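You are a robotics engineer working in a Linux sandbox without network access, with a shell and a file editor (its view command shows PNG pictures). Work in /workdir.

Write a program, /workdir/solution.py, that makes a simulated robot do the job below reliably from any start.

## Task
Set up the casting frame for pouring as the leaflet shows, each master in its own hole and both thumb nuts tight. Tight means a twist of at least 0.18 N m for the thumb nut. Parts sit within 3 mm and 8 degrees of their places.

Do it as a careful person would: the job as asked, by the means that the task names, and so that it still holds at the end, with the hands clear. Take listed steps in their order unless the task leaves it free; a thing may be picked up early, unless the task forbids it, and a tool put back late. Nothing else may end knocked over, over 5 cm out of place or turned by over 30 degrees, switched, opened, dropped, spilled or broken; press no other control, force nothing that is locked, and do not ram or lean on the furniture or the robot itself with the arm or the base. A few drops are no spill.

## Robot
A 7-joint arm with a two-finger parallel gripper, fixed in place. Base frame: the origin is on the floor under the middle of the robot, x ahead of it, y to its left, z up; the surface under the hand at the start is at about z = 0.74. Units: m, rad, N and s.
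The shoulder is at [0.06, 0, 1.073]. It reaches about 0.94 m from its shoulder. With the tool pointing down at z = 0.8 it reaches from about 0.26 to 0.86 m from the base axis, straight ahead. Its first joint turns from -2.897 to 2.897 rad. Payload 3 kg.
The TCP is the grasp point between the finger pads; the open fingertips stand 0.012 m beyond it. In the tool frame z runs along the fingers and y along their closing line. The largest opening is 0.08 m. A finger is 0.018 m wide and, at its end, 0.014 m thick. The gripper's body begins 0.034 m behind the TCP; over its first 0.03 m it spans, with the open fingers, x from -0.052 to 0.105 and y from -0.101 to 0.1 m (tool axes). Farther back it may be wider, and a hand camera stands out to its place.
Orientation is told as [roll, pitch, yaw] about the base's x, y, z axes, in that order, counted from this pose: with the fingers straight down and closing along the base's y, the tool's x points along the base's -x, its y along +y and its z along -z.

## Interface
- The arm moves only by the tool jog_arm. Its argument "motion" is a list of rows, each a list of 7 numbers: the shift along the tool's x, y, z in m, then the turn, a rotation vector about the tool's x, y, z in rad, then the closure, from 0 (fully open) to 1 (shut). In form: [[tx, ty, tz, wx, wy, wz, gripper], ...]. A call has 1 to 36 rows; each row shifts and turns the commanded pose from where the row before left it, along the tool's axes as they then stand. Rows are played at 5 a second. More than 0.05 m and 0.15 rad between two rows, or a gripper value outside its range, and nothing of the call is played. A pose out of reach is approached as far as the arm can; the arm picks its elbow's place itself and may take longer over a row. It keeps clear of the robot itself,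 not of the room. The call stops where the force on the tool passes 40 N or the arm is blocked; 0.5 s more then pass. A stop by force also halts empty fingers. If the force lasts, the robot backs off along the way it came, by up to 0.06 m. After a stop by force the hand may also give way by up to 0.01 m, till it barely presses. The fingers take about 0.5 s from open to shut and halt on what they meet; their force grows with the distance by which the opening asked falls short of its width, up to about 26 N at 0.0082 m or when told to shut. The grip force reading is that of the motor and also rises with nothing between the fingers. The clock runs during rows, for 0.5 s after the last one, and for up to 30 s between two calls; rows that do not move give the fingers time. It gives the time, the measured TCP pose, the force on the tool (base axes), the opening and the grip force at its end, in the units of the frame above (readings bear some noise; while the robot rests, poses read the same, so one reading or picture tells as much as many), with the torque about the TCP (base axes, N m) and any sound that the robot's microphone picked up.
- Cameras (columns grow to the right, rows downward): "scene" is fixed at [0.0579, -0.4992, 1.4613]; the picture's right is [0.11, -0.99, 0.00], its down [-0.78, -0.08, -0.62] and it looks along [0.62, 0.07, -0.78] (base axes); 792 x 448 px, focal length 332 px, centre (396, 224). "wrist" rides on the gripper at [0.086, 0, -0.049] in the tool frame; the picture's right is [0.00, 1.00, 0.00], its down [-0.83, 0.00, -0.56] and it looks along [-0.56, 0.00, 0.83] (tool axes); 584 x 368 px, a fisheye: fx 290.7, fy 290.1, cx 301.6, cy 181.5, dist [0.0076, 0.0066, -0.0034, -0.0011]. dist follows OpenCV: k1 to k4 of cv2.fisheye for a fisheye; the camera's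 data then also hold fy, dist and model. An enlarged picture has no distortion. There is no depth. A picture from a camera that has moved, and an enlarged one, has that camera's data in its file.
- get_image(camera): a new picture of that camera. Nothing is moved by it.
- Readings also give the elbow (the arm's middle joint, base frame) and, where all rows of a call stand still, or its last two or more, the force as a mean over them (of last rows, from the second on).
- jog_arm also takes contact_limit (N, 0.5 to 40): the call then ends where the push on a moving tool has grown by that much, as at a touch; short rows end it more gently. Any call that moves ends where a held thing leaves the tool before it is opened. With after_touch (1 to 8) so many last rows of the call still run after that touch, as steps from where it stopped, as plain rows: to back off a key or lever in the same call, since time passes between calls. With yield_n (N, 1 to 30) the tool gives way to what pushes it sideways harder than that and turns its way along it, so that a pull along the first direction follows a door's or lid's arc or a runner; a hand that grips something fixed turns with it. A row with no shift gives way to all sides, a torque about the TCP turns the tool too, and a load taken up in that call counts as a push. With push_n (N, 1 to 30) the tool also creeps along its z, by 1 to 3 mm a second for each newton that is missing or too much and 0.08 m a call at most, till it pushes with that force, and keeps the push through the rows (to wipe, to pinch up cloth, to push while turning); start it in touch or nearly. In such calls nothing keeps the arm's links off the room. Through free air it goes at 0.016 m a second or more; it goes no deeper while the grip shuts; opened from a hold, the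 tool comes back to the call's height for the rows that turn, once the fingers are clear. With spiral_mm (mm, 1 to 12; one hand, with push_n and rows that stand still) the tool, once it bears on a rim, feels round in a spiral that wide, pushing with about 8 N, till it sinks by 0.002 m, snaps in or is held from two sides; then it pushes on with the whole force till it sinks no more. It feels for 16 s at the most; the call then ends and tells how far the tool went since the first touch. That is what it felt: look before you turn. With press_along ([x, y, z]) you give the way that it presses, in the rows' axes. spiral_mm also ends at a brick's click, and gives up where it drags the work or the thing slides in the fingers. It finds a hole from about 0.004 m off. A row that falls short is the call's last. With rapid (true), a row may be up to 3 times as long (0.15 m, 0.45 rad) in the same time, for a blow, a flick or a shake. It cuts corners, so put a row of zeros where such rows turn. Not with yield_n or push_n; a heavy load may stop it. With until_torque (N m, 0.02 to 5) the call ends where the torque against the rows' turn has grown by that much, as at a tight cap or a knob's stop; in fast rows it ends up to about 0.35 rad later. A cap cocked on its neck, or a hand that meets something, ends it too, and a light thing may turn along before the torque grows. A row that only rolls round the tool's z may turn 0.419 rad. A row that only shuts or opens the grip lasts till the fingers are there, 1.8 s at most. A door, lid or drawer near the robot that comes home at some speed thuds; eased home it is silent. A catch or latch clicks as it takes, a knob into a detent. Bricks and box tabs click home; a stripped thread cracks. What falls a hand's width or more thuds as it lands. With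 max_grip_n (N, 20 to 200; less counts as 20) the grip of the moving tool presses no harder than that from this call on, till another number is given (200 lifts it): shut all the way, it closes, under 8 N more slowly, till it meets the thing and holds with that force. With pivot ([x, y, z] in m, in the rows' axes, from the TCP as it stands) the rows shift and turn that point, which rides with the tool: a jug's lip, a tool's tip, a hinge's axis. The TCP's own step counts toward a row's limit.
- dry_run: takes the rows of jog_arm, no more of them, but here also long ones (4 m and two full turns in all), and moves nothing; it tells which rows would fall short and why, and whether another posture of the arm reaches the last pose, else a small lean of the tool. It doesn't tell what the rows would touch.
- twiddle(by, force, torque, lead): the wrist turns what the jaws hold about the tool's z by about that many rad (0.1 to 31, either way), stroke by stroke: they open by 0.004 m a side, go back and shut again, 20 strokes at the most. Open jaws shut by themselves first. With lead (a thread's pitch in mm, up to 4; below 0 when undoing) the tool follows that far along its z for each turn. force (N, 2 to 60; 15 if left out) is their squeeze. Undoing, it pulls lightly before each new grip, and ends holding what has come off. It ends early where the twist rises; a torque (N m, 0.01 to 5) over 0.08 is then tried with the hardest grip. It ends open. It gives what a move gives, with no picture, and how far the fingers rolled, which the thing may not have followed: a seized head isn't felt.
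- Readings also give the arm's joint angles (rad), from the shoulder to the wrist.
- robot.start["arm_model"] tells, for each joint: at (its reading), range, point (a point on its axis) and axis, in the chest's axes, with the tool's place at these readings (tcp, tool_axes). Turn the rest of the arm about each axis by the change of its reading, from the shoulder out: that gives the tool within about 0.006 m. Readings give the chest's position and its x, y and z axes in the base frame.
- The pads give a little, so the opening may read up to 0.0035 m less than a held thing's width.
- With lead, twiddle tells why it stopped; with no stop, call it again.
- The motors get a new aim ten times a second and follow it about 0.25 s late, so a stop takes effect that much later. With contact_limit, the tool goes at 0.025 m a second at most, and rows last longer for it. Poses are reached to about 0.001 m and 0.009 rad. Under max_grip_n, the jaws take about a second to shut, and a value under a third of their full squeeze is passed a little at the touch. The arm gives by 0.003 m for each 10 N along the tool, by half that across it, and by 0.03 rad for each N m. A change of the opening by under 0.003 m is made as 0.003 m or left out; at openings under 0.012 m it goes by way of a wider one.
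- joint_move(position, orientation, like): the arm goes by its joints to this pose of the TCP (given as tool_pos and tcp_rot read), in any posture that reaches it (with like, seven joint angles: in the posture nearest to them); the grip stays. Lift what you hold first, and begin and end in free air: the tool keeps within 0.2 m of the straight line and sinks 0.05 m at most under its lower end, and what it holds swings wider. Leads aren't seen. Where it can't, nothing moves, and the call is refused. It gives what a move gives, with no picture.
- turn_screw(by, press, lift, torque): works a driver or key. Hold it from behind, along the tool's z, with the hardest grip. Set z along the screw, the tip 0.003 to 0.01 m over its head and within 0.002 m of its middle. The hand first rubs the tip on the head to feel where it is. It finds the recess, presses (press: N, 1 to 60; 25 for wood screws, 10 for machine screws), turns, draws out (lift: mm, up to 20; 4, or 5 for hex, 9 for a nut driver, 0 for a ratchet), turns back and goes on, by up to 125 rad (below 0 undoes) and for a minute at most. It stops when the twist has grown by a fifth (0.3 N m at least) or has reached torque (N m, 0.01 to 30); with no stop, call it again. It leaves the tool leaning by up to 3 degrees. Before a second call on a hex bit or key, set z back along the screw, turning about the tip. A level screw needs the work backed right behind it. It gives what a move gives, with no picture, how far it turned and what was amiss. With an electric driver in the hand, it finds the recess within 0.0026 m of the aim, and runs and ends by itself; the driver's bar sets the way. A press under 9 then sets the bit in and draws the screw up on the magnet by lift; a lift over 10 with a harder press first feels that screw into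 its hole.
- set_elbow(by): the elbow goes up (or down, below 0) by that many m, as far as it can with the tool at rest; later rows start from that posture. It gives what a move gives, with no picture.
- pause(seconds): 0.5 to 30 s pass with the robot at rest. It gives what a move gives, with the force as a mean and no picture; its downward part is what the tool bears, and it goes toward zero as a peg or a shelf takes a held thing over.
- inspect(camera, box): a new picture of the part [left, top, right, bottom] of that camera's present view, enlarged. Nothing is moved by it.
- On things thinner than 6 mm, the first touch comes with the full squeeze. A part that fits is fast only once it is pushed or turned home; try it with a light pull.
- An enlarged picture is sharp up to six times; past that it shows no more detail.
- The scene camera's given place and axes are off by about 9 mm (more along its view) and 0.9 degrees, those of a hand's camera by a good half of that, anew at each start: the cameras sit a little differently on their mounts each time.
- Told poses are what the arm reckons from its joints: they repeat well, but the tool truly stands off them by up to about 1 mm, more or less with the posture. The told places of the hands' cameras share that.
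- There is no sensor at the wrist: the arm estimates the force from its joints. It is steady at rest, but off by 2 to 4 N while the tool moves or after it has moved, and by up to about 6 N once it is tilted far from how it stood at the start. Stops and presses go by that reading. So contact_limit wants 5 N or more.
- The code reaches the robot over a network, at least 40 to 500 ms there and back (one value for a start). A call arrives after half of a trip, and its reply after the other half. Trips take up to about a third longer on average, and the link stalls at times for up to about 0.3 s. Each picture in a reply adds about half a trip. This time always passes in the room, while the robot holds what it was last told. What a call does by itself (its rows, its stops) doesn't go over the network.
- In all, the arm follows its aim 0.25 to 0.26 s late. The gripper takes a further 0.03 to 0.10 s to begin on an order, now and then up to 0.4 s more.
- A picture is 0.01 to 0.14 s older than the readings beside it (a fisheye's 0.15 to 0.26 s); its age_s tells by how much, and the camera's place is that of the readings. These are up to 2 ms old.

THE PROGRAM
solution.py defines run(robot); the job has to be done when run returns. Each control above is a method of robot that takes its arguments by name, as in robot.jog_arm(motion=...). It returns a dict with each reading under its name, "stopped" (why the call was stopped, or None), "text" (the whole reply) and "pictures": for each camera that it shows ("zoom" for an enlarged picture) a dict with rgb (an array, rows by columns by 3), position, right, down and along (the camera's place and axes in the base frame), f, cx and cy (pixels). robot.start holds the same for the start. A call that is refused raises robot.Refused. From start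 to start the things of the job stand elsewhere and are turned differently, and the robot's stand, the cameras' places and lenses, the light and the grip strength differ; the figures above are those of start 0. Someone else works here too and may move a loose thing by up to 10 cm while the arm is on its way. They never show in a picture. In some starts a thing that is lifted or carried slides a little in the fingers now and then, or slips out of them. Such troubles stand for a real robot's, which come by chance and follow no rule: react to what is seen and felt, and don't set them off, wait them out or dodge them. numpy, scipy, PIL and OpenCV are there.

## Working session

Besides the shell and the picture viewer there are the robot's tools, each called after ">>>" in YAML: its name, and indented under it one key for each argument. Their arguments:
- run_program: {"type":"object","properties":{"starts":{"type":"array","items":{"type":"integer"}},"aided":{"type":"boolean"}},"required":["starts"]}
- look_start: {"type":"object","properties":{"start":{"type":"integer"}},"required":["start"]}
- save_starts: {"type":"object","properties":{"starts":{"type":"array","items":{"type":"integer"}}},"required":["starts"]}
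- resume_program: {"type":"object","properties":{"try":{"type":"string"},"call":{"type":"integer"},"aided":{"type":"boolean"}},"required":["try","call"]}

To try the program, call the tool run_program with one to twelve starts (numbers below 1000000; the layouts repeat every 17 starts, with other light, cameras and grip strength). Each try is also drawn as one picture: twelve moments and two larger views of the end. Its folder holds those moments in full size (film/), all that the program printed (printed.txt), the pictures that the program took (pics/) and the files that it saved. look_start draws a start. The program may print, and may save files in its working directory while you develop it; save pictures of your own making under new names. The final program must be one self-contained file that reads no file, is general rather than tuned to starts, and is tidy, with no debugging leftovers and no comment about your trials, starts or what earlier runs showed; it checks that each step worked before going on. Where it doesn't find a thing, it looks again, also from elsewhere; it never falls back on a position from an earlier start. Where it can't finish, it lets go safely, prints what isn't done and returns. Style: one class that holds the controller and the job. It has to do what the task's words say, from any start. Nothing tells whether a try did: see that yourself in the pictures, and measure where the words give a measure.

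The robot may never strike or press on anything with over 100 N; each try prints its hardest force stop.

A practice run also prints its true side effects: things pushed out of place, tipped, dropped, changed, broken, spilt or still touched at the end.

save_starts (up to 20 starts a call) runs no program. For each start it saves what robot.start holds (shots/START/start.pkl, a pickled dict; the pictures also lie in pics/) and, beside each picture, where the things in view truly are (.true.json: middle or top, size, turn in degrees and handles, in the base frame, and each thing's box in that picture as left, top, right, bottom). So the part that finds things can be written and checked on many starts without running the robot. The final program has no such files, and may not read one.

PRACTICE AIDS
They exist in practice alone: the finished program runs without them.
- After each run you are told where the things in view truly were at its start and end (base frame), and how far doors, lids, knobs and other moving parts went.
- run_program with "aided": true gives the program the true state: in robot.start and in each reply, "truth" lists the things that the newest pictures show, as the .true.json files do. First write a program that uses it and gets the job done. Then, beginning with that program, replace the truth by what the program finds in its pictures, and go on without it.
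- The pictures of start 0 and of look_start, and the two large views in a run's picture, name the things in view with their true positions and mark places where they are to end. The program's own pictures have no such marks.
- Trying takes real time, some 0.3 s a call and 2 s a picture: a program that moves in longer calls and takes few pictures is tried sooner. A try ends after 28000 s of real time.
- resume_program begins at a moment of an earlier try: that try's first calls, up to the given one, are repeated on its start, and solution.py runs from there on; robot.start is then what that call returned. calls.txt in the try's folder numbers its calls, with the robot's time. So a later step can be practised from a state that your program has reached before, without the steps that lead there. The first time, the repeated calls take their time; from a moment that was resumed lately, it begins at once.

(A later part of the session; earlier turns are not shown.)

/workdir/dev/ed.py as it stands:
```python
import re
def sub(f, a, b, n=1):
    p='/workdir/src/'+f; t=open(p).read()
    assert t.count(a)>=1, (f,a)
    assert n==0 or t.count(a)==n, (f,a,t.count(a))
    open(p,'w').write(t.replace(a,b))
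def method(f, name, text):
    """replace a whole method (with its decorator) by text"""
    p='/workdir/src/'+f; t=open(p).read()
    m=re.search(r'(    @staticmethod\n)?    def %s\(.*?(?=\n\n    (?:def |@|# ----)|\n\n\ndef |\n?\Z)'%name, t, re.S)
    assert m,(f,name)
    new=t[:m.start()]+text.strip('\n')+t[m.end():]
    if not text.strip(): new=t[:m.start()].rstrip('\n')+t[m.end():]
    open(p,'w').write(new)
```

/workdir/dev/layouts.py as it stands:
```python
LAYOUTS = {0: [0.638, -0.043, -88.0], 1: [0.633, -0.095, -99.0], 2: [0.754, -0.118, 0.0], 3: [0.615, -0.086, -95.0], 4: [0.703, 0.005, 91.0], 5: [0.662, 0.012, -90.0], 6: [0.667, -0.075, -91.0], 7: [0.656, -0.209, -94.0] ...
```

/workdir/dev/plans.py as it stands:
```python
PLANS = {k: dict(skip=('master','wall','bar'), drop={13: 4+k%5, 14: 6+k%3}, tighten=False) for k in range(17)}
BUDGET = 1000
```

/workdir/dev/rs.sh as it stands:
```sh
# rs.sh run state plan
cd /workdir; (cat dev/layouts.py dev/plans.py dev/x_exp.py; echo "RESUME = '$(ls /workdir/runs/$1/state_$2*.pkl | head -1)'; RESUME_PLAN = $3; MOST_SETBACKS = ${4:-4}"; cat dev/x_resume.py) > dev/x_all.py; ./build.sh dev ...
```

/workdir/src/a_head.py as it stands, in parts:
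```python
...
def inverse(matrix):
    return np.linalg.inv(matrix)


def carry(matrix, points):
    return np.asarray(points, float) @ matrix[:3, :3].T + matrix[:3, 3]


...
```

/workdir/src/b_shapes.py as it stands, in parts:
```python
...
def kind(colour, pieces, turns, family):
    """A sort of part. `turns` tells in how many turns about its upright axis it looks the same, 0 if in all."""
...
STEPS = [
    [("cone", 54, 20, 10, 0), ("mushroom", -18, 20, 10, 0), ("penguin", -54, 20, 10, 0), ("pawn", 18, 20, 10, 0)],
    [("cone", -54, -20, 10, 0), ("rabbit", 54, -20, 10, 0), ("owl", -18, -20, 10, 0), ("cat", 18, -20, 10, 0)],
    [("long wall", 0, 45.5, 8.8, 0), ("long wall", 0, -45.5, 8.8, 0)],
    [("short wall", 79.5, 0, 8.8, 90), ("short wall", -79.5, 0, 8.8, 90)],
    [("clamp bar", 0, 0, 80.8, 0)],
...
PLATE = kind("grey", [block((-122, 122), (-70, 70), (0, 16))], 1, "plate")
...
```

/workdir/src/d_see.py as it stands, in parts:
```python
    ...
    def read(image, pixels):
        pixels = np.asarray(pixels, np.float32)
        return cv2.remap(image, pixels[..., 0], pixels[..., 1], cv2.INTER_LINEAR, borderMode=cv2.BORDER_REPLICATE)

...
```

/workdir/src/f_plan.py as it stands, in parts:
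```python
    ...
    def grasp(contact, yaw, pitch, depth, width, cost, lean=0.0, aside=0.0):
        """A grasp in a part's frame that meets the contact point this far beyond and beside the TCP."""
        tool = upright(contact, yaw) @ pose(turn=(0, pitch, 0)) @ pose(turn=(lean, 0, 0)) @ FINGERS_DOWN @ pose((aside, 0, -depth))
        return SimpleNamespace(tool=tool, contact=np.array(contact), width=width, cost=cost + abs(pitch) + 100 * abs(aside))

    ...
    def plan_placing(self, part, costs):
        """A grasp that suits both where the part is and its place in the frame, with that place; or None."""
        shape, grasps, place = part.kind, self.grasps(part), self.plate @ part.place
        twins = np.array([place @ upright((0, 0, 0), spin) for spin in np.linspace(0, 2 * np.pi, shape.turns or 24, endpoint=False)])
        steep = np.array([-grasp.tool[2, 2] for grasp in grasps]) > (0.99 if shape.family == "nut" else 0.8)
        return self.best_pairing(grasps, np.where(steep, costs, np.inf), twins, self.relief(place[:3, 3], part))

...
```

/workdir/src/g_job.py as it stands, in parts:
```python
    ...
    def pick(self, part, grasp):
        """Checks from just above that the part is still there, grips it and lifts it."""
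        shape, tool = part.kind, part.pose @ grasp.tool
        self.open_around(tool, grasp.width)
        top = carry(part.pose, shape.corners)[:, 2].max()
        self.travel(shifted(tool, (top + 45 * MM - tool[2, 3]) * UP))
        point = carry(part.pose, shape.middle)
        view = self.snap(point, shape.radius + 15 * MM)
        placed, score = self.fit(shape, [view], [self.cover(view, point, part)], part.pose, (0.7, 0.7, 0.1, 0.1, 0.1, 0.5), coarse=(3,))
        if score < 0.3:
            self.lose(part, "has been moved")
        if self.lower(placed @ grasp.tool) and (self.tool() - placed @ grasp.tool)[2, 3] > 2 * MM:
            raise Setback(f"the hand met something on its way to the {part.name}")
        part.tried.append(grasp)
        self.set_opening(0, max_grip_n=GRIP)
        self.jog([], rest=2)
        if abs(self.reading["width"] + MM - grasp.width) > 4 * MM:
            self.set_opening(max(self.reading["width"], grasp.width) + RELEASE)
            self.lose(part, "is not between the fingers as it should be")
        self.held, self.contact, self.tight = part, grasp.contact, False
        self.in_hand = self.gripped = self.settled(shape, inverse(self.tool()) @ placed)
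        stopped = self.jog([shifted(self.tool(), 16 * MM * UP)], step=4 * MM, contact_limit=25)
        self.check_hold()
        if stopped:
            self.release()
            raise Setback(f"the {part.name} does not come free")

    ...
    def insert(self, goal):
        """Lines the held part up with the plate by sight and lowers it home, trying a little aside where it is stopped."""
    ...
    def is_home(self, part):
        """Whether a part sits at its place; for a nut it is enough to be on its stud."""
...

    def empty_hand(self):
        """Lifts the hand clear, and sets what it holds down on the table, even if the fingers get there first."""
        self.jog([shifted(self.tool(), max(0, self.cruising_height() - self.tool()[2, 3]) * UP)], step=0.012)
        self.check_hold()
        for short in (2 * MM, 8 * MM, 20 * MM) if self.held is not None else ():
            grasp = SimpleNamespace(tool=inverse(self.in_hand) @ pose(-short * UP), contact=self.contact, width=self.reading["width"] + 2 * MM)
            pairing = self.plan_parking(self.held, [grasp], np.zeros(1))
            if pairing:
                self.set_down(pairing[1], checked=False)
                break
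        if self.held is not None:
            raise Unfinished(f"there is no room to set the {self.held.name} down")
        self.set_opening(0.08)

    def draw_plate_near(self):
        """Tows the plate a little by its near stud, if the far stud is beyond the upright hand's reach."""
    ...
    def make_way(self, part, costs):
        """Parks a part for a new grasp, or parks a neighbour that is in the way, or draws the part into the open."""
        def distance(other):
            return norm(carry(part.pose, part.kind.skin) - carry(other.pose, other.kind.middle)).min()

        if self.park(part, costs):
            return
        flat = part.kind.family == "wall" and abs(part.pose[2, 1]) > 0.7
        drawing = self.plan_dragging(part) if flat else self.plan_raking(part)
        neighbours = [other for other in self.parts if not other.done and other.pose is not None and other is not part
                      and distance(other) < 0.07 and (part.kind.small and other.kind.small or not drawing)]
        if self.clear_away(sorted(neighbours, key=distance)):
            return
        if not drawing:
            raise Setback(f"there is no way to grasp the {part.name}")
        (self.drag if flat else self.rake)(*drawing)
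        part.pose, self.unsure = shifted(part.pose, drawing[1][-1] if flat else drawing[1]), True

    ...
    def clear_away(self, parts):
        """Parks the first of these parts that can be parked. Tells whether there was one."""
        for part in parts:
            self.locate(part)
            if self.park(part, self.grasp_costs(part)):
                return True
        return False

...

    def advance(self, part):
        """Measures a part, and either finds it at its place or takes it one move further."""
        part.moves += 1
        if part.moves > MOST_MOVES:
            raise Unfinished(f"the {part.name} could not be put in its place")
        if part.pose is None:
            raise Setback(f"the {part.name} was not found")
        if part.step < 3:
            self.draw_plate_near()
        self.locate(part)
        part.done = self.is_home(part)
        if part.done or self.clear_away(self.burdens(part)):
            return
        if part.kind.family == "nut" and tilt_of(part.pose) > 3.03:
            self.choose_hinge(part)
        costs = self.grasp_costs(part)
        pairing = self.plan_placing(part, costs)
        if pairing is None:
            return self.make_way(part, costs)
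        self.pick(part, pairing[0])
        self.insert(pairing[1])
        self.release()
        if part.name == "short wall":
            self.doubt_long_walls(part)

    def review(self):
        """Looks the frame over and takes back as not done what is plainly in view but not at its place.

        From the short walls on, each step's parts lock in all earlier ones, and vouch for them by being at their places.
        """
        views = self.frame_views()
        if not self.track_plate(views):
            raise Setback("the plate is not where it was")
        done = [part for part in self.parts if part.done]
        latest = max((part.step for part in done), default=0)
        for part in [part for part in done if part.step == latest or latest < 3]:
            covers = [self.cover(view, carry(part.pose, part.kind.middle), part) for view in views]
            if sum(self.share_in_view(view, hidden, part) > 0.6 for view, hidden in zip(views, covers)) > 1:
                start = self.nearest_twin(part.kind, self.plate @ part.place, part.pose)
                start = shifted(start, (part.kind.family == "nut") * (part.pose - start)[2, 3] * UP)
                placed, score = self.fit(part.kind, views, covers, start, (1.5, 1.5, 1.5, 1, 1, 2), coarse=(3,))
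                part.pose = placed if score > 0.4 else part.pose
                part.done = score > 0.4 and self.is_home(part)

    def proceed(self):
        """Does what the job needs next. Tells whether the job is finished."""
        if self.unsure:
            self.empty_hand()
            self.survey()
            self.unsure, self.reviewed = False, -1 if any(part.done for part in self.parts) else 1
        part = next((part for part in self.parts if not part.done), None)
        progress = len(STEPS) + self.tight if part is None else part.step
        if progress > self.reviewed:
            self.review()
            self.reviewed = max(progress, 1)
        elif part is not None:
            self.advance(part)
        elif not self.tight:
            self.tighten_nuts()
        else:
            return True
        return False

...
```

View /workdir/m.png

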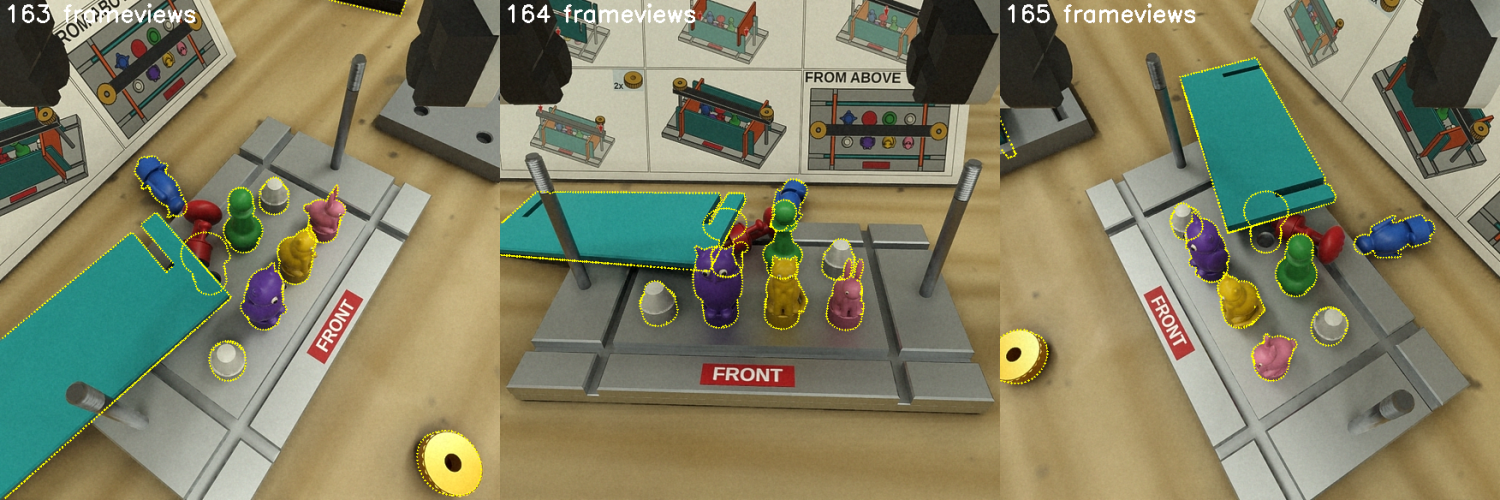

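```bash
cd /workdir && cat src/b_shapes.py | sed -n 1,203p
```

```text
def ball(x, y, z, *radii):
    count = 260 if max(radii) > 5 else 70
    height = (np.arange(count) + 0.5) * 2 / count - 1
    around = np.arange(count) * np.pi * (3 - np.sqrt(5))
    unit = np.c_[np.sqrt(1 - height ** 2) * np.cos(around), np.sqrt(1 - height ** 2) * np.sin(around), height]
    return (unit * radii * (1 + 1.5 / count) + [x, y, z]) * MM


def rod(*ends):
    return np.vstack([ball(*ends[:4]), ball(*ends[4:])])


def drum(*levels, x=0):
    """A round piece through these heights and radii."""
    ring = np.array([heading(angle) for angle in np.arange(40) * np.pi / 20])
    return np.vstack([ring * radius + [x, 0, z] for z, radius in zip(levels[::2], levels[1::2])]) * MM


def block(xs, ys, zs):
    return np.array([(x, y, z) for x in xs for y in ys for z in zs]) * MM


def pair(piece, axis=0):
    return piece, piece * np.where(np.arange(3) == axis, -1, 1)


def skin(pieces, spacing):
    """Points about this far apart on the faces of convex pieces."""
    points = []
    for piece in pieces:
        for a, b, c in piece[ConvexHull(piece).simplices]:
            count = int(max(norm(b - a), norm(c - a), norm(c - b)) / spacing) + 1
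            u, v = np.array(np.triu_indices(count + 1))[..., None] / count
            points.append(a + (b - a) * u + (c - a) * (1 - v))
    points = np.vstack(points)
    return points[np.unique(np.round(points / spacing), axis=0, return_index=True)[1]]


def before_lens(piece, depths):
    """What is left of a convex piece where its corners' depths are positive."""
    front = depths > 0
    shares = depths[front, None] / (depths[front, None] - depths[~front])
    cuts = piece[front, None] + shares[..., None] * (piece[~front] - piece[front, None])
    return np.vstack([piece[front], cuts.reshape(-1, 3)])


def figure(*pieces):
    """A master's origin is the end of its peg, and it faces along -y."""
    return [drum(0, 4, 1.1, 5, 6, 5), drum(6.1, 10, 16.3, 10, 17, 9.2), *pieces]


def long_wall():
    def length(x0, x1):
        return np.vstack([block((x0, x1), (-3, 3), (0, 70)), block((x0 + 1, x1 - 1), (-1.5, 1.5), (72,))])
    return [block((-95, 95), (-3, 3), (0, 36)), length(-76.1, 76.1), *pair(length(82.9, 95))]


def short_wall():
    return [block((-61, 61), (-3, 3), (36, 72)), block((-42.1, 42.1), (-3, 3), (0, 72)),
            *pair(block((48.9, 61), (-3, 3), (0, 72)))]


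def fingers(opening):
    half = opening / 2 / MM
    pad = block((-9, 9), (half, half + 14), (-6, 12))
    link = np.vstack([block((-9, 9), (half + 6, half + 14), (-6,)), block((-11, 11), (half + 12, half + 26), (-25, -34))])
    return [*pair(pad, 1), *pair(link, 1)]


def kind(colour, pieces, turns, family):
    """A sort of part. `turns` tells in how many turns about its upright axis it looks the same, 0 if in all."""
    corners = np.vstack(pieces)
    corners = corners[ConvexHull(corners).vertices]
    return SimpleNamespace(colour=colour, pieces=pieces, turns=turns, family=family, corners=corners,
                           middle=UP * corners[:, 2].max() / 2, radius=np.ptp(corners, axis=0).max() / 2,
                           small=family in ("master", "nut"), sunk=11 * MM if family == "wall" else -1,
                           skin=skin(pieces, 1.5 * MM), highest_grip=52 * MM)


KINDS = {
    "cone": kind("white", figure(drum(17, 9.1, 27.8, 4.9)), 0, "master"),
    "pawn": kind("green", figure(
        ball(0, 0, 51.5, 7.1), ball(0, 0, 43, 7.8, 7.8, 1.5), drum(23, 7.4, 43, 3.0),
        ball(0, 0, 18, 12.5, 12.5, 6)), 0, "master"),
    "mushroom": kind("red", figure(
        ball(0, 0, 41.5, 13.1, 13.1, 6.8), drum(18, 5, 38, 3.5), ball(0, 0, 17.3, 10, 10, 1.9),
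        rod(7.4, -3.7, 19.3, 1.9, 10.1, -5, 27.5, 1.8), ball(9.7, -4.9, 27.3, 4.1, 4.1, 2.5)), 1, "master"),
    "penguin": kind("blue", figure(
        rod(0, -6.1, 47.5, 2.1, 0, -12.4, 46.5, 0.4), ball(0, 0, 29.8, 10.2, 9.4, 15.8), ball(0, -0.9, 47.5, 6.8),
        *pair(rod(9.1, 0, 39, 2.7, 14.1, 0.7, 25.5, 1.3)), *pair(ball(4.1, -7.8, 17.5, 2.8, 4.5, 1.2)),
        ball(0, 9.6, 18.2, 3.6, 4.2, 1.9)), 1, "master"),
    "owl": kind("purple", figure(
        ball(0, 0, 31.5, 11.8, 10.5, 17.3), ball(0, -0.9, 48, 10.5, 9.1, 8.3), *pair(rod(5.6, 0, 52.2, 3, 9.1, 0, 58.5, 0.7)),
        *pair(ball(10.5, 1.2, 32.5, 2.8, 7, 11.2)), *pair(ball(4.1, -8.5, 18.2, 3.2, 3.9, 1.7)),
        rod(0, -9.1, 47.2, 1.9, 0, -11.6, 44.5, 0.5)), 1, "master"),
    "cat": kind("yellow", figure(
        ball(0, 1.9, 26.6, 9.2, 10.3, 11.1), ball(0, -1.5, 36.6, 6.5, 6.2, 8.1), ball(0, -3.4, 46.6, 6.9, 6.1, 5.8),
        *pair(rod(3.6, -2.6, 49.3, 2.5, 5.3, -2.6, 54.8, 0.7)), *pair(rod(2.9, -5.5, 34, 2.5, 3, -7.1, 18, 2.6)),
        *pair(ball(6.6, -1.4, 18, 2.8, 7, 2.2)), rod(0, 11.6, 19, 1.5, 9.4, 10, 18.4, 1.8),
        rod(9.4, 10, 18.4, 1.8, 12.2, 0.7, 18.4, 1.8), rod(12.2, 0.7, 18.4, 1.8, 11.1, -7, 18.6, 0.6)), 1, "master"),
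    "rabbit": kind("pink", figure(
        ball(0, 2.2, 24.1, 8, 10.2, 9), ball(0, -4.7, 35.1, 5.5, 6.6, 5.1), *pair(ball(2.9, -1.4, 45.1, 1.9, 1.4, 7.8)),
        ball(0, 12.8, 21.2, 2.9), *pair(rod(2.6, -6.3, 27.6, 1.6, 2.3, -7.6, 17.8, 2.1)),
        *pair(ball(5.8, -0.9, 17.9, 2.7, 8.1, 2.3))), 1, "master"),
    "long wall": kind("teal", long_wall(), 2, "wall"),
    "short wall": kind("orange", short_wall(), 2, "wall"),
    "clamp bar": kind("black", [block((-119, 119), (-10, 10), (0, 12))], 2, "bar"),
    "thumb nut": kind("yellow or glare", [drum(0, 9, 4, 9), drum(4, 14.6, 4.6, 15.1, 13.4, 15.1, 14, 14.6)], 0, "nut"),
}
# To the pads, the penguin with its flippers, feet and tail is one lump that tapers from the flippers up.
KINDS["penguin"].highest_grip = 32 * MM
KINDS["penguin"].skin = skin([*KINDS["penguin"].pieces[:3], np.vstack(KINDS["penguin"].pieces[3:])], 1.5 * MM)

# The leaflet's steps: each part's x, y, z and turn on the plate, whose FRONT label lies towards -y.
STEPS = [
    [("cone", 54, 20, 10, 0), ("mushroom", -18, 20, 10, 0), ("penguin", -54, 20, 10, 0), ("pawn", 18, 20, 10, 0)],
    [("cone", -54, -20, 10, 0), ("rabbit", 54, -20, 10, 0), ("owl", -18, -20, 10, 0), ("cat", 18, -20, 10, 0)],
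    [("long wall", 0, 45.5, 8.8, 0), ("long wall", 0, -45.5, 8.8, 0)],
    [("short wall", 79.5, 0, 8.8, 90), ("short wall", -79.5, 0, 8.8, 90)],
    [("clamp bar", 0, 0, 80.8, 0)],
    [("thumb nut", -106, 0, 92.8, 0), ("thumb nut", 106, 0, 92.8, 0)],
]
PLATE_TOP, STUD_TOP = 16 * MM, 107 * MM
PLATE = kind("grey", [block((-122, 122), (-70, 70), (0, 16))], 1, "plate")
STUDS = pair(drum(16, 4, 105, 4, 107, 2.6, x=106))
PLATE_SKIN = np.vstack([PLATE.skin, skin(STUDS, 1.5 * MM)])
LABEL = kind("label", [block((-24, 24), (-66, -54), (15.8, 16))], 1, "label")
LEAFLET = kind("grey", [carry(pose((0, 0, 2 * MM), (-np.pi / 6, 0, 0)), block((-211, 211), (0, 3), (0, 300)))], 1, "leaflet")

# The hand's points with the fingers shut, and the way each moves as they open.
FINGER = np.vstack([block(np.linspace(-wide, wide, 7), np.linspace(inner, outer, 6), (z,)) for z, wide, inner, outer in (
    (12, 9, 0, 14), (6, 9, 0, 14), (0, 9, 0, 14), (-6, 9, 0, 14), (-11, 9.5, 6, 17), (-16, 10, 8, 20), (-21, 10.5, 10, 23),
    (-25, 11, 12, 26), (-30, 11, 12, 26))])
BODY = np.vstack([
    block(np.linspace(-24, 24, 10), np.linspace(-104, 104, 41), (-34,)),
    block((-24, 24), np.linspace(-104, 104, 41), (-42, -50)),
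    block((-32, 32), np.linspace(-104, 104, 31), (-60, -75, -97)),
    block(np.linspace(-52, -28, 5), np.linspace(-20, 20, 7), (-46, -65, -83)),
    block(np.linspace(32, 85, 9), (-12, 0, 12), (-75,)),
    *[block((x,), np.linspace(-12, 12, 5), (z,)) for x, z in ((79, -66), (89, -60), (99, -53), (106, -63), (112, -74))],
    drum(-115, 46, -150, 60, -200, 60)])
HAND = np.vstack([*pair(FINGER, 1), BODY])
HAND_TRAVEL = np.outer(np.repeat([0.5, -0.5, 0], [len(FINGER), len(FINGER), len(BODY)]), [0, 1, 0])
WRIST = ball(0, 0, 0, 60)[:130:2]

# The survey's map of the table.
CELL = 4 * MM
GRID = np.stack(np.meshgrid(np.arange(-0.5, 1.1, CELL), np.arange(-1.05, 1.05, CELL), [0]), -1)[:, :, 0]


def plate_edges():
    """Points on the edges of the plate's top faces, with the directions that lead off those faces."""
    marks = []

    def rectangle(x0, x1, y0, y1, sign=1):
        for side, x, y in (-sign, x0, y0), (sign, x1, y1):
            marks.extend((u, y, 0, side) for u in np.linspace(x0 + 3, x1 - 3, int(x1 - x0) // 6))
            marks.extend((x, v, side, 0) for v in np.linspace(y0 + 3, y1 - 3, int(y1 - y0) // 5))

    for xs in (-121, -83.5), (-75.5, 75.5), (83.5, 121):
        for ys in (-69, -49.5), (-41.5, 41.5), (49.5, 69):
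            rectangle(*xs, *ys)
    rectangle(-24, 24, -66, -54, -1)
    for _, x, y, _, _ in STEPS[0] + STEPS[1]:
        marks.extend((x + 6.1 * u, y + 6.1 * v, -u, -v) for u, v, _ in map(heading, np.arange(16) * np.pi / 8))
    marks = np.array(marks)
    return np.c_[marks[:, :2] * MM, np.full(len(marks), PLATE_TOP)], np.c_[marks[:, 2:], np.zeros(len(marks))]


PLATE_EDGES, PLATE_EDGE_NORMALS = plate_edges()

# Ranges of hue (degrees), saturation, and brightness as a share of the table's.
COLOURS = {
    "wood": (25, 50, 0.22, 0.6, 0.15, 9), "yellow": (28, 60, 0.66, 1, 0.2, 9), "orange": (8, 26, 0.62, 1, 0.15, 9),
    "red": (348, 367, 0.6, 1, 0.15, 9), "pink": (320, 358, 0.28, 0.62, 0.3, 9), "purple": (248, 305, 0.28, 1, 0.1, 9),
    "blue": (208, 242, 0.36, 1, 0.12, 9), "teal": (162, 198, 0.42, 1, 0.1, 9), "green": (75, 145, 0.33, 1, 0.1, 9),
    "grey": (0, 360, 0, 0.22, 0.35, 9), "white": (0, 360, 0, 0.26, 0.8, 9), "black": (0, 360, 0, 0.6, 0, 0.33),
    "label": (340, 375, 0.22, 1, 0.3, 9), "glare": (48, 72, 0.25, 1, 1.1, 9), "steel": (0, 360, 0, 0.33, 0, 9),
}
WOOD_RATIOS = np.array([1.145, 1.0, 0.712])

# Each sweep over the table: its turn away from the plate, its width, and the distances and leans of its two rings of views.
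SWEEPS = (0, 1, ((0.5, 0.22), (0.66, 0.1))), (0.17, 1.1, ((0.4, 0.35), (0.69, 0.1))), (-0.17, 1.25, ((0.45, 0.3), (0.62, 0.1)))
CALIBRATION_VIEWS = (0, 0, -0.15), (0, -0.7, 0.5), (0, -1.5, 0.15), (0.3, 0, 0.2), (0, 0.7, 0.3), (0, 2.6, 0.45), (0, 1.6, 0.1), (-0.3, 0, 0.2)
PITCHES = 0, -12, 12, -24, 24, -35, 35, -45, 45
GRIP, TIGHT, NUT_OPENING, LEAD = 26, 0.27, 48 * MM, 1.25 * MM
MOST_SETBACKS, MOST_MOVES = 30, 16
LEVEL, FREE = (9, 9, 0.15, 0.02, 0.02, 5), (9, 9, 9, 1.5, 1.5, 5)
RELEASE, PRESS, SWIVEL, RAKE, UPRIGHT_REACH = 7 * MM, 3 * MM, np.radians(12), 60 * MM, 0.78
SLOT_PLAY = 1.7 * MM

# How far over its seat a part first meets the frame, how far over it it may be let go, the push (N) that it may get,
# and the stride in which it feels lengthwise for its entry. The camera hardly sees a wall or the bar slide in the fingers.
INSERTIONS = {"master": (6 * MM, 2.5 * MM, 11, 1), "long wall": (8 * MM, 5.5 * MM, 12, 0), "short wall": (72 * MM, 40 * MM, 12, 2.7),
              "clamp bar": (27 * MM, 14 * MM, 10, 2.7), "thumb nut": (15 * MM, 11 * MM, 7, 1)}
# Where to try next when a part is stopped at its entry: in strides along the tool's level x, and in mm along its y.
ASIDE = np.array([(0, 0), (0, 0), (1, 0), (-1, 0), (0, 0.8), (0, -0.8), (2, 0), (-2, 0), (1, 1.5), (-1, -1.5)]) * MM
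# How far (mm, degrees) a part may sit off its grasp, along and about the tool's axes.
SMALL_IN_HAND, FLAT_IN_HAND = (1, 0.6, 0.25, 3, 1.2, 3), (0.3, 0.1, 0.2, 0.1, 0.5, 0.15)
# The searches for a part that has slid: how far (mm) below its grasp each starts, its spreads, and its coarse passes by colour.
SLIDES = [(drop, (6, 1, 9, 8, 15, 8), (10, 5, 2.5)) for drop in (0, 6)] + [(drop, (1.5, 1, 2, 4, 4, 4), ()) for drop in np.arange(1.5, 11, 1.5)]
```

```bash
cd /workdir && cat src/c_arm.py; cat dev/x_resume.py; cat dev/harness.py
```

```text
class Setback(Exception):
    """A move or a check went wrong, and the part has to be taken up anew."""


class Unfinished(Exception):
    """The job can't go on."""


class FrameSetter:
    """The controller and the job."""

    def __init__(self, robot):
        self.robot = robot
        self.reading = robot.start
        self.troubles = Setback, robot.Refused, ValueError, IndexError
        self.closure = 0.0
        self.offset = np.zeros(6)
        self.mount = np.eye(4)
        self.gains = np.ones(3, np.float32)
        self.table = 0.74
        self.plate = self.leaflet = self.bare = self.raised = None
        self.parts = [SimpleNamespace(name=name, kind=KINDS[name], step=step, pose=None, done=False, moves=0, tried=[], missed=[],
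                                      place=upright(np.array(at) * MM, np.radians(turn)))
                      for step, places in enumerate(STEPS) for name, *at, turn in places]
        self.held = self.in_hand = self.gripped = self.contact = None
        self.plate_drawn = 0.0
        self.unsure, self.tight, self.reviewed = True, False, 1
        self.known_grasps = {}
        self.lens = self.make_view(robot.start["pictures"]["wrist"])

    # ---- The arm

    def told_pose(self):
        turn = Rotation.from_euler("xyz", self.reading["tcp_rot"]).as_rotvec()
        return pose(self.reading["tool_pos"], turn) @ FINGERS_DOWN

    def tool(self):
        """The tool's pose in the frame in which the wrist camera's place is told."""
        tool = self.told_pose()
        tool[:3, :3] = pose(turn=self.offset[3:])[:3, :3] @ tool[:3, :3]
        return shifted(tool, self.offset[:3])

    def jog(self, path, step=0.045, rest=0, **options):
        """Goes through these poses in straight lines. Tells why it was stopped, or None."""
        rows, here = [], self.tool()
        for goal in path:
            move = inverse(here) @ goal
            shift, turn = move[:3, 3], turn_of(move)
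            count = int(max(1, np.ceil(norm(shift) / step), np.ceil(norm(turn) / min(0.14, 12 * step))))
            for row in range(count):
                along = pose(turn=turn * row / count)[:3, :3].T @ shift / count
                rows.append([*map(float, along), *map(float, turn / count), self.closure])
            here = goal
        rows += [[0.0] * 6 + [self.closure]] * rest
        for first in range(0, len(rows), 36):
            self.reading = self.robot.jog_arm(motion=rows[first:first + 36], **options)
            if self.reading["stopped"]:
                break
        return self.reading["stopped"]

    def set_opening(self, opening, **options):
        self.closure = float(np.clip(1 - opening / 0.08, 0, 1))
        self.jog([], rest=1, **options)

    def links(self, angles):
        """Tool places and axes, and the joints' axes and points, for rows of joint angles."""
        model = self.robot.start["arm_model"]
        axes, origin = np.tile(np.eye(3), (len(angles), 1, 1)), np.tile(self.robot.start["chest position"], (len(angles), 1))
        joint_axes, joint_points = [], []
        for joint, (axis, point, at) in enumerate(zip(model["axis"], np.array(model["point"]), model["at"])):
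            axis = np.array(axis) / norm(axis)
            joint_axes.append(axes @ axis)
            joint_points.append(axes @ point + origin)
            axes = axes @ Rotation.from_rotvec(np.outer(angles[:, joint] - at, axis)).as_matrix()
            origin = joint_points[-1] - axes @ point
        return (axes @ np.array(model["tcp"]) + origin, axes @ np.array(model["tool_axes"]).T,
                np.stack(joint_axes, 1), np.stack(joint_points, 1))

    def postures(self, tools):
        """Joint angles for these tool poses, and which of the poses are within easy reach."""
        tools = np.array(tools)
        limits = np.array(self.robot.start["arm_model"]["range"]) + [0.15, -0.15]
        limits[3, 0] = 0.68
        usual = np.array([[course[0], 0.4, 0, 1.9, 0, 0.8, -course[5]] for course in map(to_course, tools)])
        angles = np.clip(usual, *limits.T)
        free = np.ones(angles.shape)
        for _ in range(40):
            place, axes, joint_axes, joint_points = self.links(angles)
            error = np.c_[tools[:, :3, 3] - place, 0.3 * turn_of(tools[:, :3, :3] @ axes.transpose(0, 2, 1))]
            rates = np.concatenate([np.cross(joint_axes, place[:, None] - joint_points), 0.3 * joint_axes], 2)
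            rates *= free[..., None]
            step = (rates @ np.linalg.solve(rates.transpose(0, 2, 1) @ rates + 2e-4 * np.eye(6), error[..., None]))[..., 0]
            wanted = angles + step / np.maximum(1, np.abs(step).max(1, keepdims=True) / 0.3)
            angles = np.clip(wanted, *limits.T)
            free = np.where(angles == wanted, 1.0, 0.3)
        return angles, (norm(error) < 0.7 * MM) & (np.abs(angles[:, 2]) < 0.7)

    # ---- Pictures

    def make_view(self, picture):
        told = pose(picture["position"])
        left, _, right = np.linalg.svd(np.array([picture["right"], picture["down"], picture["along"]]).T)
        told[:3, :3] = left @ right
        return SimpleNamespace(rgb=picture["rgb"], told=told, tool=told @ inverse(CAMERA), opening=self.reading["width"],
                               focal=np.array([picture["f"], picture.get("fy", picture["f"])]), dist=picture.get("dist"),
                               centre=np.array([picture["cx"], picture["cy"]]), maps={})

    def snap(self, point=None, radius=None):
        """A wrist picture: the whole of it, or enlarged to this radius around a point."""
        if point is None:
            view = self.make_view(self.robot.get_image(camera="wrist")["pictures"]["wrist"])
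        else:
            self.lens.told = self.tool() @ CAMERA
            size = np.array(self.lens.rgb.shape[1::-1])
            half = np.clip(self.lens.focal[0] * np.arctan(radius / norm(point - self.lens.told[:3, 3])), 48, 165)
            middle = np.clip(self.project(self.lens, point), half, size - half)
            box = [int(edge) for edge in (*(middle - half), *(middle + half))]
            view = self.make_view(self.robot.inspect(camera="wrist", box=box)["pictures"]["zoom"])
        told = self.told_pose()
        seen = np.r_[view.tool[:3, 3] - told[:3, 3], turn_of(view.tool @ inverse(told))]
        self.offset += 0.4 * (seen - self.offset)
        return view

    def camera(self, view):
        return view.told @ self.mount

    def project(self, view, points):
        camera = self.camera(view)
        local = (np.asarray(points) - camera[:3, 3]) @ camera[:3, :3]
        if view.dist is None:
            return view.centre + view.focal * local[..., :2] / np.maximum(local[..., 2:], 1e-3)
        radius = norm(local[..., :2])[..., None] + 1e-12
        angle = np.arctan2(radius, local[..., 2:])
        bent = angle * np.polyval([*view.dist[::-1], 1], np.minimum(angle, 1.4) ** 2)
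        return view.centre + view.focal * local[..., :2] * bent / radius

    def rays(self, view, pixels):
        flat = (np.asarray(pixels, float) - view.centre) / view.focal
        if view.dist is not None:
            bent = angle = norm(flat)[..., None] + 1e-12
            for _ in range(5):
                angle = bent / np.polyval([*view.dist[::-1], 1], angle ** 2)
            flat = flat * np.tan(np.minimum(angle, 1.5)) / bent
        local = np.concatenate([flat, np.ones_like(flat[..., :1])], -1)
        return local / norm(local)[..., None] @ self.camera(view)[:3, :3].T

def run(robot):
    folder = RESUME.rsplit('/', 1)[0]
    proxy = Proxy(robot); proxy.start = pickle.load(open(folder + '/start.pkl', 'rb')); pickle.dump(proxy.start, open('start.pkl', 'wb'))
    s = Dev(proxy); d = pickle.load(open(RESUME, 'rb')); restore(s, d); proxy.n = d['n']; s.reading = robot.start
    for p in s.parts: p.moves = 0
    vars(EXP).update(RESUME_PLAN)
    try: s.work()
    except Exception: traceback.print_exc(file=LOG); LOG.flush(); raise
    log(s, 'END real %.0f' % (time.time() - T0))


import pickle, time, sys, traceback, functools
LOG = open('log.txt', 'w'); DEPTH = [0]; COUNT = [0]; T0 = time.time()
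np.set_printoptions(precision=1, suppress=True, linewidth=200)
def ps(T): return 'None' if T is None else '[%.1f %.1f %.1f y%.1f t%.1f]' % (*(T[:3, 3] * 1e3), np.degrees(yaw_of(T)), np.degrees(tilt_of(T)))
def log(s, *a): print('%6.1f #%d' % (s.reading.get('time_s', 0), s.robot.n), ' ' * DEPTH[0], *a, file=LOG, flush=True)
def state(s): return dict(mount=s.mount, gains=s.gains, table=s.table, plate=s.plate, leaflet=s.leaflet, offset=s.offset.copy(), closure=s.closure, in_hand=s.in_hand,
    held=None if s.held is None else [p is s.held for p in s.parts].index(True), parts=[{k: v for k, v in vars(p).items() if k != 'kind'} for p in s.parts], n=s.robot.n,
    gripped=s.gripped, contact=s.contact, plate_drawn=s.plate_drawn, unsure=s.unsure, tight=s.tight, reviewed=s.reviewed)
class Proxy:
    def __init__(self, r): self.r = r; self.n = 0; self.start = r.start; self.Refused = r.Refused; self.truth = {}
    def __getattr__(self, k):
        def f(**kw):
            self.n += 1; out = getattr(self.r, k)(**kw); self.truth = out.get('truth', self.truth)
            if out.get('stopped') or 'until_torque' in kw or k in ('twiddle', 'set_elbow', 'joint_move') or out.get('sound') or 'sound' in out.get('text', ''):
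                print('%6.1f #%d' % (out.get('time_s', 0), self.n), '      !', k, (out.get('stopped') or '')[:60], ' '.join(l for l in out['text'].split('\n') if l.split(':')[0] in ('fingers rolled', 'force', 'wrist_torque', 'width') or 'sound' in l or 'heard' in l or (k == 'joint_move' and 'joint' in l)), file=LOG, flush=True)
            return out
        return f
class Dev(FrameSetter):
    def snap(self, *a):
        v = super().snap(*a); COUNT[0] += 1; f = sys._getframe(1); tag = f.f_code.co_name
        while tag in ('look_from', 'close_ups', 'wrapped', '<listcomp>'): f = f.f_back; tag = f.f_code.co_name
        d = dict(vars(v)); d['maps'] = {}; d['rgb'] = cv2.imencode('.png', v.rgb)[1]; d['state'] = state(self); d['truth'] = self.robot.truth
        pickle.dump(d, open(f'v_{COUNT[0]:03d}_{tag.replace("_", "")}.pkl', 'wb')); v.id = COUNT[0]; return v
def wrap_method(name, show):
    base = getattr(FrameSetter, name)
    def wrapped(s, *a, **k):
        if name in ('advance', 'empty_hand', 'plan_placing', 'tighten_nuts', 'review'): pickle.dump({**state(s), 'bare': s.bare, 'raised': s.raised}, open(f'state_{s.robot.n:04d}_{name}.pkl', 'wb'))
        if name in ('tighten_nuts', 'review', 'stand_clear'): log(s, '=====', name)
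        if name in ('advance', 'twist_nut') and time.time() - T0 > BUDGET: raise Unfinished('the time for this trial is up')
        if name == 'advance': log(s, '=====', a[0].name, 'move', a[0].moves, [p is a[0] for p in s.parts].index(True), 'real %.0f' % (time.time() - T0))
        try: r = base(s, *a, **k)
        except Setback as e:
            if not getattr(e, 'seen', 0): log(s, 'SETBACK in', name, e); e.seen = 1
            raise
        t = show(s, r, *a, **k)
        if t is not None: log(s, name, t)
        return r
    setattr(Dev, name, wrapped)
def rel(s, p):
    if p.pose is None: return 'None'
    return ps(inverse(s.nearest_twin(p.kind, s.plate @ p.place, p.pose)) @ p.pose)
def grasp_text(g): return 'at %s pitch %.0f w %.1f' % (g.tool[:3, 3] * 1e3, np.degrees(np.arccos(min(1, -g.tool[2, 2]))), g.width * 1e3)
def hand_text(s): return '%s %s' % (s.in_hand[:3, 3] * 1e3, np.degrees(turn_of(FINGERS_DOWN @ s.in_hand)))
def truth_text(s, p):
    c = carry(p.pose, p.kind.middle); T = [t for t in s.robot.truth or [] if p.name in t['name'].replace('locating', '')]
    if not T: return ''
    t = min(T, key=lambda t: norm(np.array(t['centre']) - c))
    return ' TRUE d%s tilt %s vs %.0f' % ((np.array(t['centre']) - c) @ s.tool()[:3, :3] * 1e3, t['tilt'], np.degrees(tilt_of(p.pose)))
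def nut_truth(s): return ' TRUE ' + str([(t['name'][:5], t['foot_top_z'][0], t['tilt'], t['yaw']) for t in s.robot.truth or [] if t['name'] in ('thumb nut', 'clamp bar', 'casting plate')])
def final_truth(s): return ' '.join('%s %s' % (p.name, rel(s, p)) for p in s.parts if p.done and p.step > 1)
caller = lambda: sys._getframe(3).f_code.co_name
SHOW = dict(
    advance=lambda *a: None, tighten_nuts=lambda *a: None, review=lambda s, r: [p.name for p in s.parts if not p.done and p.step < s.reviewed + 1], stand_clear=lambda s, r: final_truth(s), empty_hand=lambda s, r, *a: '', rake=lambda s, r, t, p, *o: '%s pull %s force %s' % (ps(t @ FINGERS_DOWN), p * 1e3, s.reading['force']),
    drag=lambda s, r, t, route: '%s by %s force %s' % (ps(t @ FINGERS_DOWN), route[-1] * 1e3, s.reading['force']), calibrate=lambda s, r, v: '%s n%d mount %s %s plate %s' % (r, len(v), s.mount[:3, 3] * 1e3, turn_of(s.mount) * 1e3, ps(s.plate)),
    spot_parts=lambda s, r, v, least: 'v%d missing %s tilted %s' % (v[0].id, [p.name for p in s.parts if p.pose is None], [p.name + ps(p.pose) for p in s.parts if p.pose is not None and tilt_of(p.pose) > .12]),
    fit_anew=lambda s, r, sh, v, *a: None if caller() == 'spot_parts' else 'v%d %s %.2f' % (v[0].id, ps(r[0]), r[1]),
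    fit=lambda s, r, sh, v, c, st, *a, **k: 'v%d %.2f moved %s' % (v[0].id, r[1], ps(inverse(st) @ r[0])) if caller() in ('pick', 'measure_held', 'track_plate', 'review', 'sight_nut') else None,
    fit_plate=lambda s, r, v, st, *a: 'v%d %.2f moved %s' % (v[0].id, r[1], ps(inverse(st) @ r[0])) if caller() == 'track_plate' else None,
    is_home=lambda s, r, p: '%s %s' % (r, rel(s, p)) if norm((s.plate @ p.place - p.pose)[:3, 3]) < .05 else None,
    plan_placing=lambda s, r, *a: r and '%s goal %s' % (grasp_text(r[0]), ps(r[1])), plan_parking=lambda s, r, p, *a: '%s %s' % (p.name, r and '%s goal %s' % (grasp_text(r[0]), ps(r[1]))),
    pick=lambda s, r, p, g: 'width %.1f force %s %s' % (s.reading['width'] * 1e3, s.reading['force'], hand_text(s)),
    measure_held=lambda s, r: hand_text(s) + truth_text(s, s.held),
    lower=lambda s, r, g, *a: '%s miss %s' % (r, (s.tool() - g)[:3, 3] * 1e3),
    insert=lambda s, r, g: rel(s, s.held), set_down=lambda s, r, g, **k: '', twist_nut=lambda s, r: r, sight_nut=lambda s, r, p: rel(s, p) + nut_truth(s), change_posture=lambda s, r, g: '',
    travel=lambda s, r, g: None if norm((s.tool() - g)[:3, 3]) < .003 else 'miss %s %s' % ((s.tool() - g)[:3, 3] * 1e3, s.reading['joint angles']),
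    rise=lambda s, r, b: None if s.held is None else '%.1f' % (b * 1e3))
for name, show in SHOW.items():
    if hasattr(FrameSetter, name): wrap_method(name, show)
def restore(s, d):
    for k, v in d.items():
        if k not in ('parts', 'held', 'n'): setattr(s, k, v)
    for p, q in zip(s.parts, d['parts']): vars(p).update(q)
    s.held = None if d['held'] is None else s.parts[d['held']]
def run(robot):
    pickle.dump(dict(robot.start), open('start.pkl', 'wb'))
    s = Dev(Proxy(robot))
    try: main(s)
    except Exception: traceback.print_exc(file=LOG); LOG.flush(); raise
    pickle.dump({**state(s), 'bare': s.bare, 'raised': s.raised}, open('state_end.pkl', 'wb')); log(s, 'END real %.0f' % (time.time() - T0))
def main(s): s.work()
MOST_SETBACKS, MOST_MOVES = 12, 12
BUDGET = 4500
```

```bash
cd /workdir && cat > /tmp/e1.py <<'E'
import sys; sys.path.insert(0,'/workdir/dev')
from ed import *
sub('g_job.py','''        if self.clear_away(sorted(neighbours, key=distance)):
            return
        if not drawing:
''','''        placed = self.outermost() if self.is_stray(part) and not drawing else []
        if self.clear_away(sorted(neighbours, key=distance) + sorted(placed, key=distance)):
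            return
        if not drawing:
''')
sub('g_job.py','''        self.held, self.contact, self.tight = part, grasp.contact, False
''','''        self.held, self.contact, self.tight, part.done = part, grasp.contact, False, False
''')
sub('g_job.py','''    def empty_hand(self):
''','''    def is_stray(self, part):
        """Whether a loose part reaches over the plate without being at its place."""
        if part.done or part.pose is None or self.is_home(part):
            return False
        points = carry(inverse(self.plate) @ part.pose, part.kind.skin)
        return (np.abs(points) < PLATE.corners.max(0))[:, :2].all(1).any()

    def outermost(self):
        """The placed parts that are not locked in. From the short walls on, each step's parts lock in all earlier ones."""
        done = [part for part in self.parts if part.done]
        return [part for part in done if part.step == done[-1].step or done[-1].step < 3]

    def empty_hand(self):
''')
sub('g_job.py','''    def advance(self, part):
        """Measures a part, and either finds it at its place or takes it one move further."""''','''    def advance(self, part, due):
        """Measures a part, and either finds it at its place or takes it one move further: there, if it is due, or out of the way."""''')
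sub('g_job.py','''        if part.step < 3:
            self.draw_plate_near()
''','''        if due and part.step < 3:
            self.draw_plate_near()
''')
sub('g_job.py','''        pairing = self.plan_placing(part, costs)
        if pairing is None:
            return self.make_way(part, costs)
''','''        pairing = self.plan_placing(part, costs) if due else None
        if pairing is None:
            if self.is_stray(part):
                self.reviewed = -1
            return self.make_way(part, costs)
''')
sub('g_job.py','''        From the short walls on, each step's parts lock in all earlier ones, and vouch for them by being at their places.
''','''        Parts that lock in others vouch for them by being at their places.
''')
sub('g_job.py','''        done = [part for part in self.parts if part.done]
        latest = max((part.step for part in done), default=0)
        for part in [part for part in done if part.step == latest or latest < 3]:
''','''        for part in self.outermost():
''')
sub('g_job.py','''        part = next((part for part in self.parts if not part.done), None)
        progress = len(STEPS) + self.tight if part is None else part.step
''','''        waiting = [part for part in self.parts if not part.done]
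        progress = waiting[0].step if waiting else len(STEPS) + self.tight
''')
sub('g_job.py','''        elif part is not None:
            self.advance(part)
''','''        elif waiting:
            part = max(filter(self.is_stray, waiting), key=lambda stray: stray.kind.radius, default=waiting[0])
            self.advance(part, due=part is waiting[0])
''')
sub('g_job.py','''        """Parks a part for a new grasp, or parks a neighbour that is in the way, or draws the part into the open."""''','''        """Parks a part for a new grasp, or parks a neighbour that is in the way, or draws the part into the open.

        As a last means to get at a stray, a placed part is taken out of the frame again.
        """''')
E
python3 /tmp/e1.py && sed -i "s/advance=lambda \*a: None/advance=lambda *a, **k: None/; s/is_home=lambda s, r, p: '%s %s' % (r, rel(s, p)) if norm/is_home=lambda s, r, p: '%s %s' % (r, rel(s, p)) if caller() != 'is_stray' and norm/" dev/harness.py && cat dev/x_exp.py | head -60 && sh dev/rs.sh 032_start1030 0437_advance "dict(skip=('nut','bar'),tighten=False)" 10
```

```text
def layout_of(s):
    t = [t for t in s.robot.start['truth'] if 'plate' in t['name']][0]
    return min(LAYOUTS, key=lambda k: norm(np.array(LAYOUTS[k][:2]) - t['centre'][:2]) + abs(LAYOUTS[k][2] - t['yaw']) * 1e-3)
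EXP = SimpleNamespace(skip=(), drop={}, tighten=True, over=0.0)
def proceed_some(self):
    if self.unsure:
        self.empty_hand(); self.survey(); self.unsure, self.reviewed = False, -1 if any(part.done for part in self.parts) else 1
    part = next((part for part in self.parts if not part.done and part.kind.family not in EXP.skip and part.name not in EXP.skip and getattr(part, 'noway', 0) < 2 and part.moves < 12), None)
    if part is None and not EXP.tighten: return True
    progress = len(STEPS) + self.tight if part is None else part.step
    if progress > max(self.reviewed, 2 * ('master' in EXP.skip)):
        self.review(); self.reviewed = max(progress, 1)
    elif part is not None:
        try: self.advance(part)
        except Setback as e:
            part.noway = getattr(part, 'noway', 0) + ('no way' in str(e)); raise
    elif not self.tight: self.tighten_nuts()
    else: return True
    return False
Dev.proceed = proceed_some
plain_insert = Dev.insert
def dropping_insert(self, goal):
    part = self.held; k = [p is part for p in self.parts].index(True)
    if EXP.drop.get(k) is not None:
        row = EXP.drop.pop(k); inner = self.robot.r.jog_arm; log(self, 'DROPPING', part.name, 'in row', row)
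        class Loose:
            Refused = self.robot.Refused
            def jog_arm(_, motion, **kw):
                at = min(row, len(motion) - 3); motion = [list(r) for r in motion[:at + 2]]
                for r in motion[at:]: r[6] = 0.0
                return inner(motion=motion, **kw)
        real, self.robot.r = self.robot.r, Loose()
        check, self.check_hold = self.check_hold, lambda: (_ for _ in ()).throw(KeyError())
        try: plain_insert(self, goal)
        except KeyError: pass
        self.robot.r = real; del self.check_hold
        self.set_opening(0); self.check_hold()
    return plain_insert(self, goal)
Dev.insert = dropping_insert
MOST_SETBACKS, MOST_MOVES = 25, 14
def main(s):
    vars(EXP).update(PLANS.get(layout_of(s), {})); log(s, 'EXP', layout_of(s), EXP)
    s.work()
2100 solution.py
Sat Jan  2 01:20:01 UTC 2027
```

```bash
cd /workdir && python3 - <<'E'
p='dev/x_exp.py'; t=open(p).read()
t=t.replace("        try: self.advance(part)\n","        first, part = part, max((p for p in self.parts if self.is_stray(p) and getattr(p, 'noway', 0) < 2), key=lambda stray: stray.kind.radius, default=part)\n        try: self.advance(part, due=part is first)\n")
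open(p,'w').write(t)
E
sh dev/rs.sh 032_start1030 0437_advance "dict(skip=('nut','bar','short wall'),tighten=False)" 10
```

```text
2101 solution.py
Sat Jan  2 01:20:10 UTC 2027
```

>>> resume_program:
  try: "032_start1030"
  call: 437

```text
start 1030: the program ran to its end; ended at 1556 s after 506 calls; force stops 0; side effects: none; picture: runs/033_start1030/film.png
truly, at the start (base frame, m): casting plate middle [0.66, 0.015, 0.794], turned -90.0 degrees; locating cone middle [0.771, -0.011, 0.754], turned 167.0 degrees; owl master middle [0.472, -0.331, 0.77], turned 154.0 degrees; cat master middle [0.797, -0.376, 0.768], turned -157.0 degrees; rabbit master middle [0.663, -0.385, 0.767], turned -173.0 degrees; penguin master middle [0.413, -0.107, 0.767], turned 104.0 degrees; mushroom master middle [0.71, -0.185, 0.765], turned 97.0 degrees; pawn master middle [0.557, 0.133, 0.769], turned -100.0 degrees; locating cone middle [0.455, -0.062, 0.754], turned -78.0 degrees; long wall middle [0.551, 0.304, 0.782], turned -89.0 degrees; short wall middle [0.455, 0.303, 0.782], turned -89.0 degrees; long wall middle [0.599, 0.304, 0.782], turned -89.0 degrees; short wall middle [0.503, 0.303, 0.782], turned -89.0 degrees; clamp bar middle [0.824, -0.295, 0.746], turned -168.0 degrees; thumb nut middle [0.513, 0.045, 0.747], turned -144.0 degrees; thumb nut middle [0.403, 0.047, 0.747], turned -72.0 degrees
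truly, at the end (base frame, m): casting plate middle [0.66, 0.015, 0.794], turned -90.0 degrees; locating cone middle [0.64, 0.069, 0.764], turned 164.0 degrees; owl master middle [0.639, 0.033, 0.779], turned -88.0 degrees; cat master middle [0.641, -0.005, 0.777], turned -90.0 degrees; rabbit master middle [0.642, -0.039, 0.776], turned -89.0 degrees; penguin master middle [0.681, 0.069, 0.777], turned -90.0 degrees; mushroom master middle [0.68, 0.032, 0.774], turned -89.0 degrees; pawn master middle [0.68, -0.003, 0.779], turned -71.0 degrees; locating cone middle [0.68, -0.039, 0.764], turned -58.0 degrees; long wall middle [0.615, 0.015, 0.785], turned -90.0 degrees; short wall middle [0.455, 0.303, 0.782], turned -89.0 degrees; long wall middle [0.705, 0.014, 0.785], turned -90.0 degrees; short wall middle [0.503, 0.303, 0.782], turned -89.0 degrees; clamp bar middle [0.824, -0.295, 0.746], turned -168.0 degrees; thumb nut middle [0.513, 0.045, 0.747], turned -144.0 degrees; thumb nut middle [0.403, 0.047, 0.747], turned -72.0 degrees
Trying again: the penguin is not where it was.
Trying again: the hand has no room with the penguin as it is held.
The casting frame is set up.
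```

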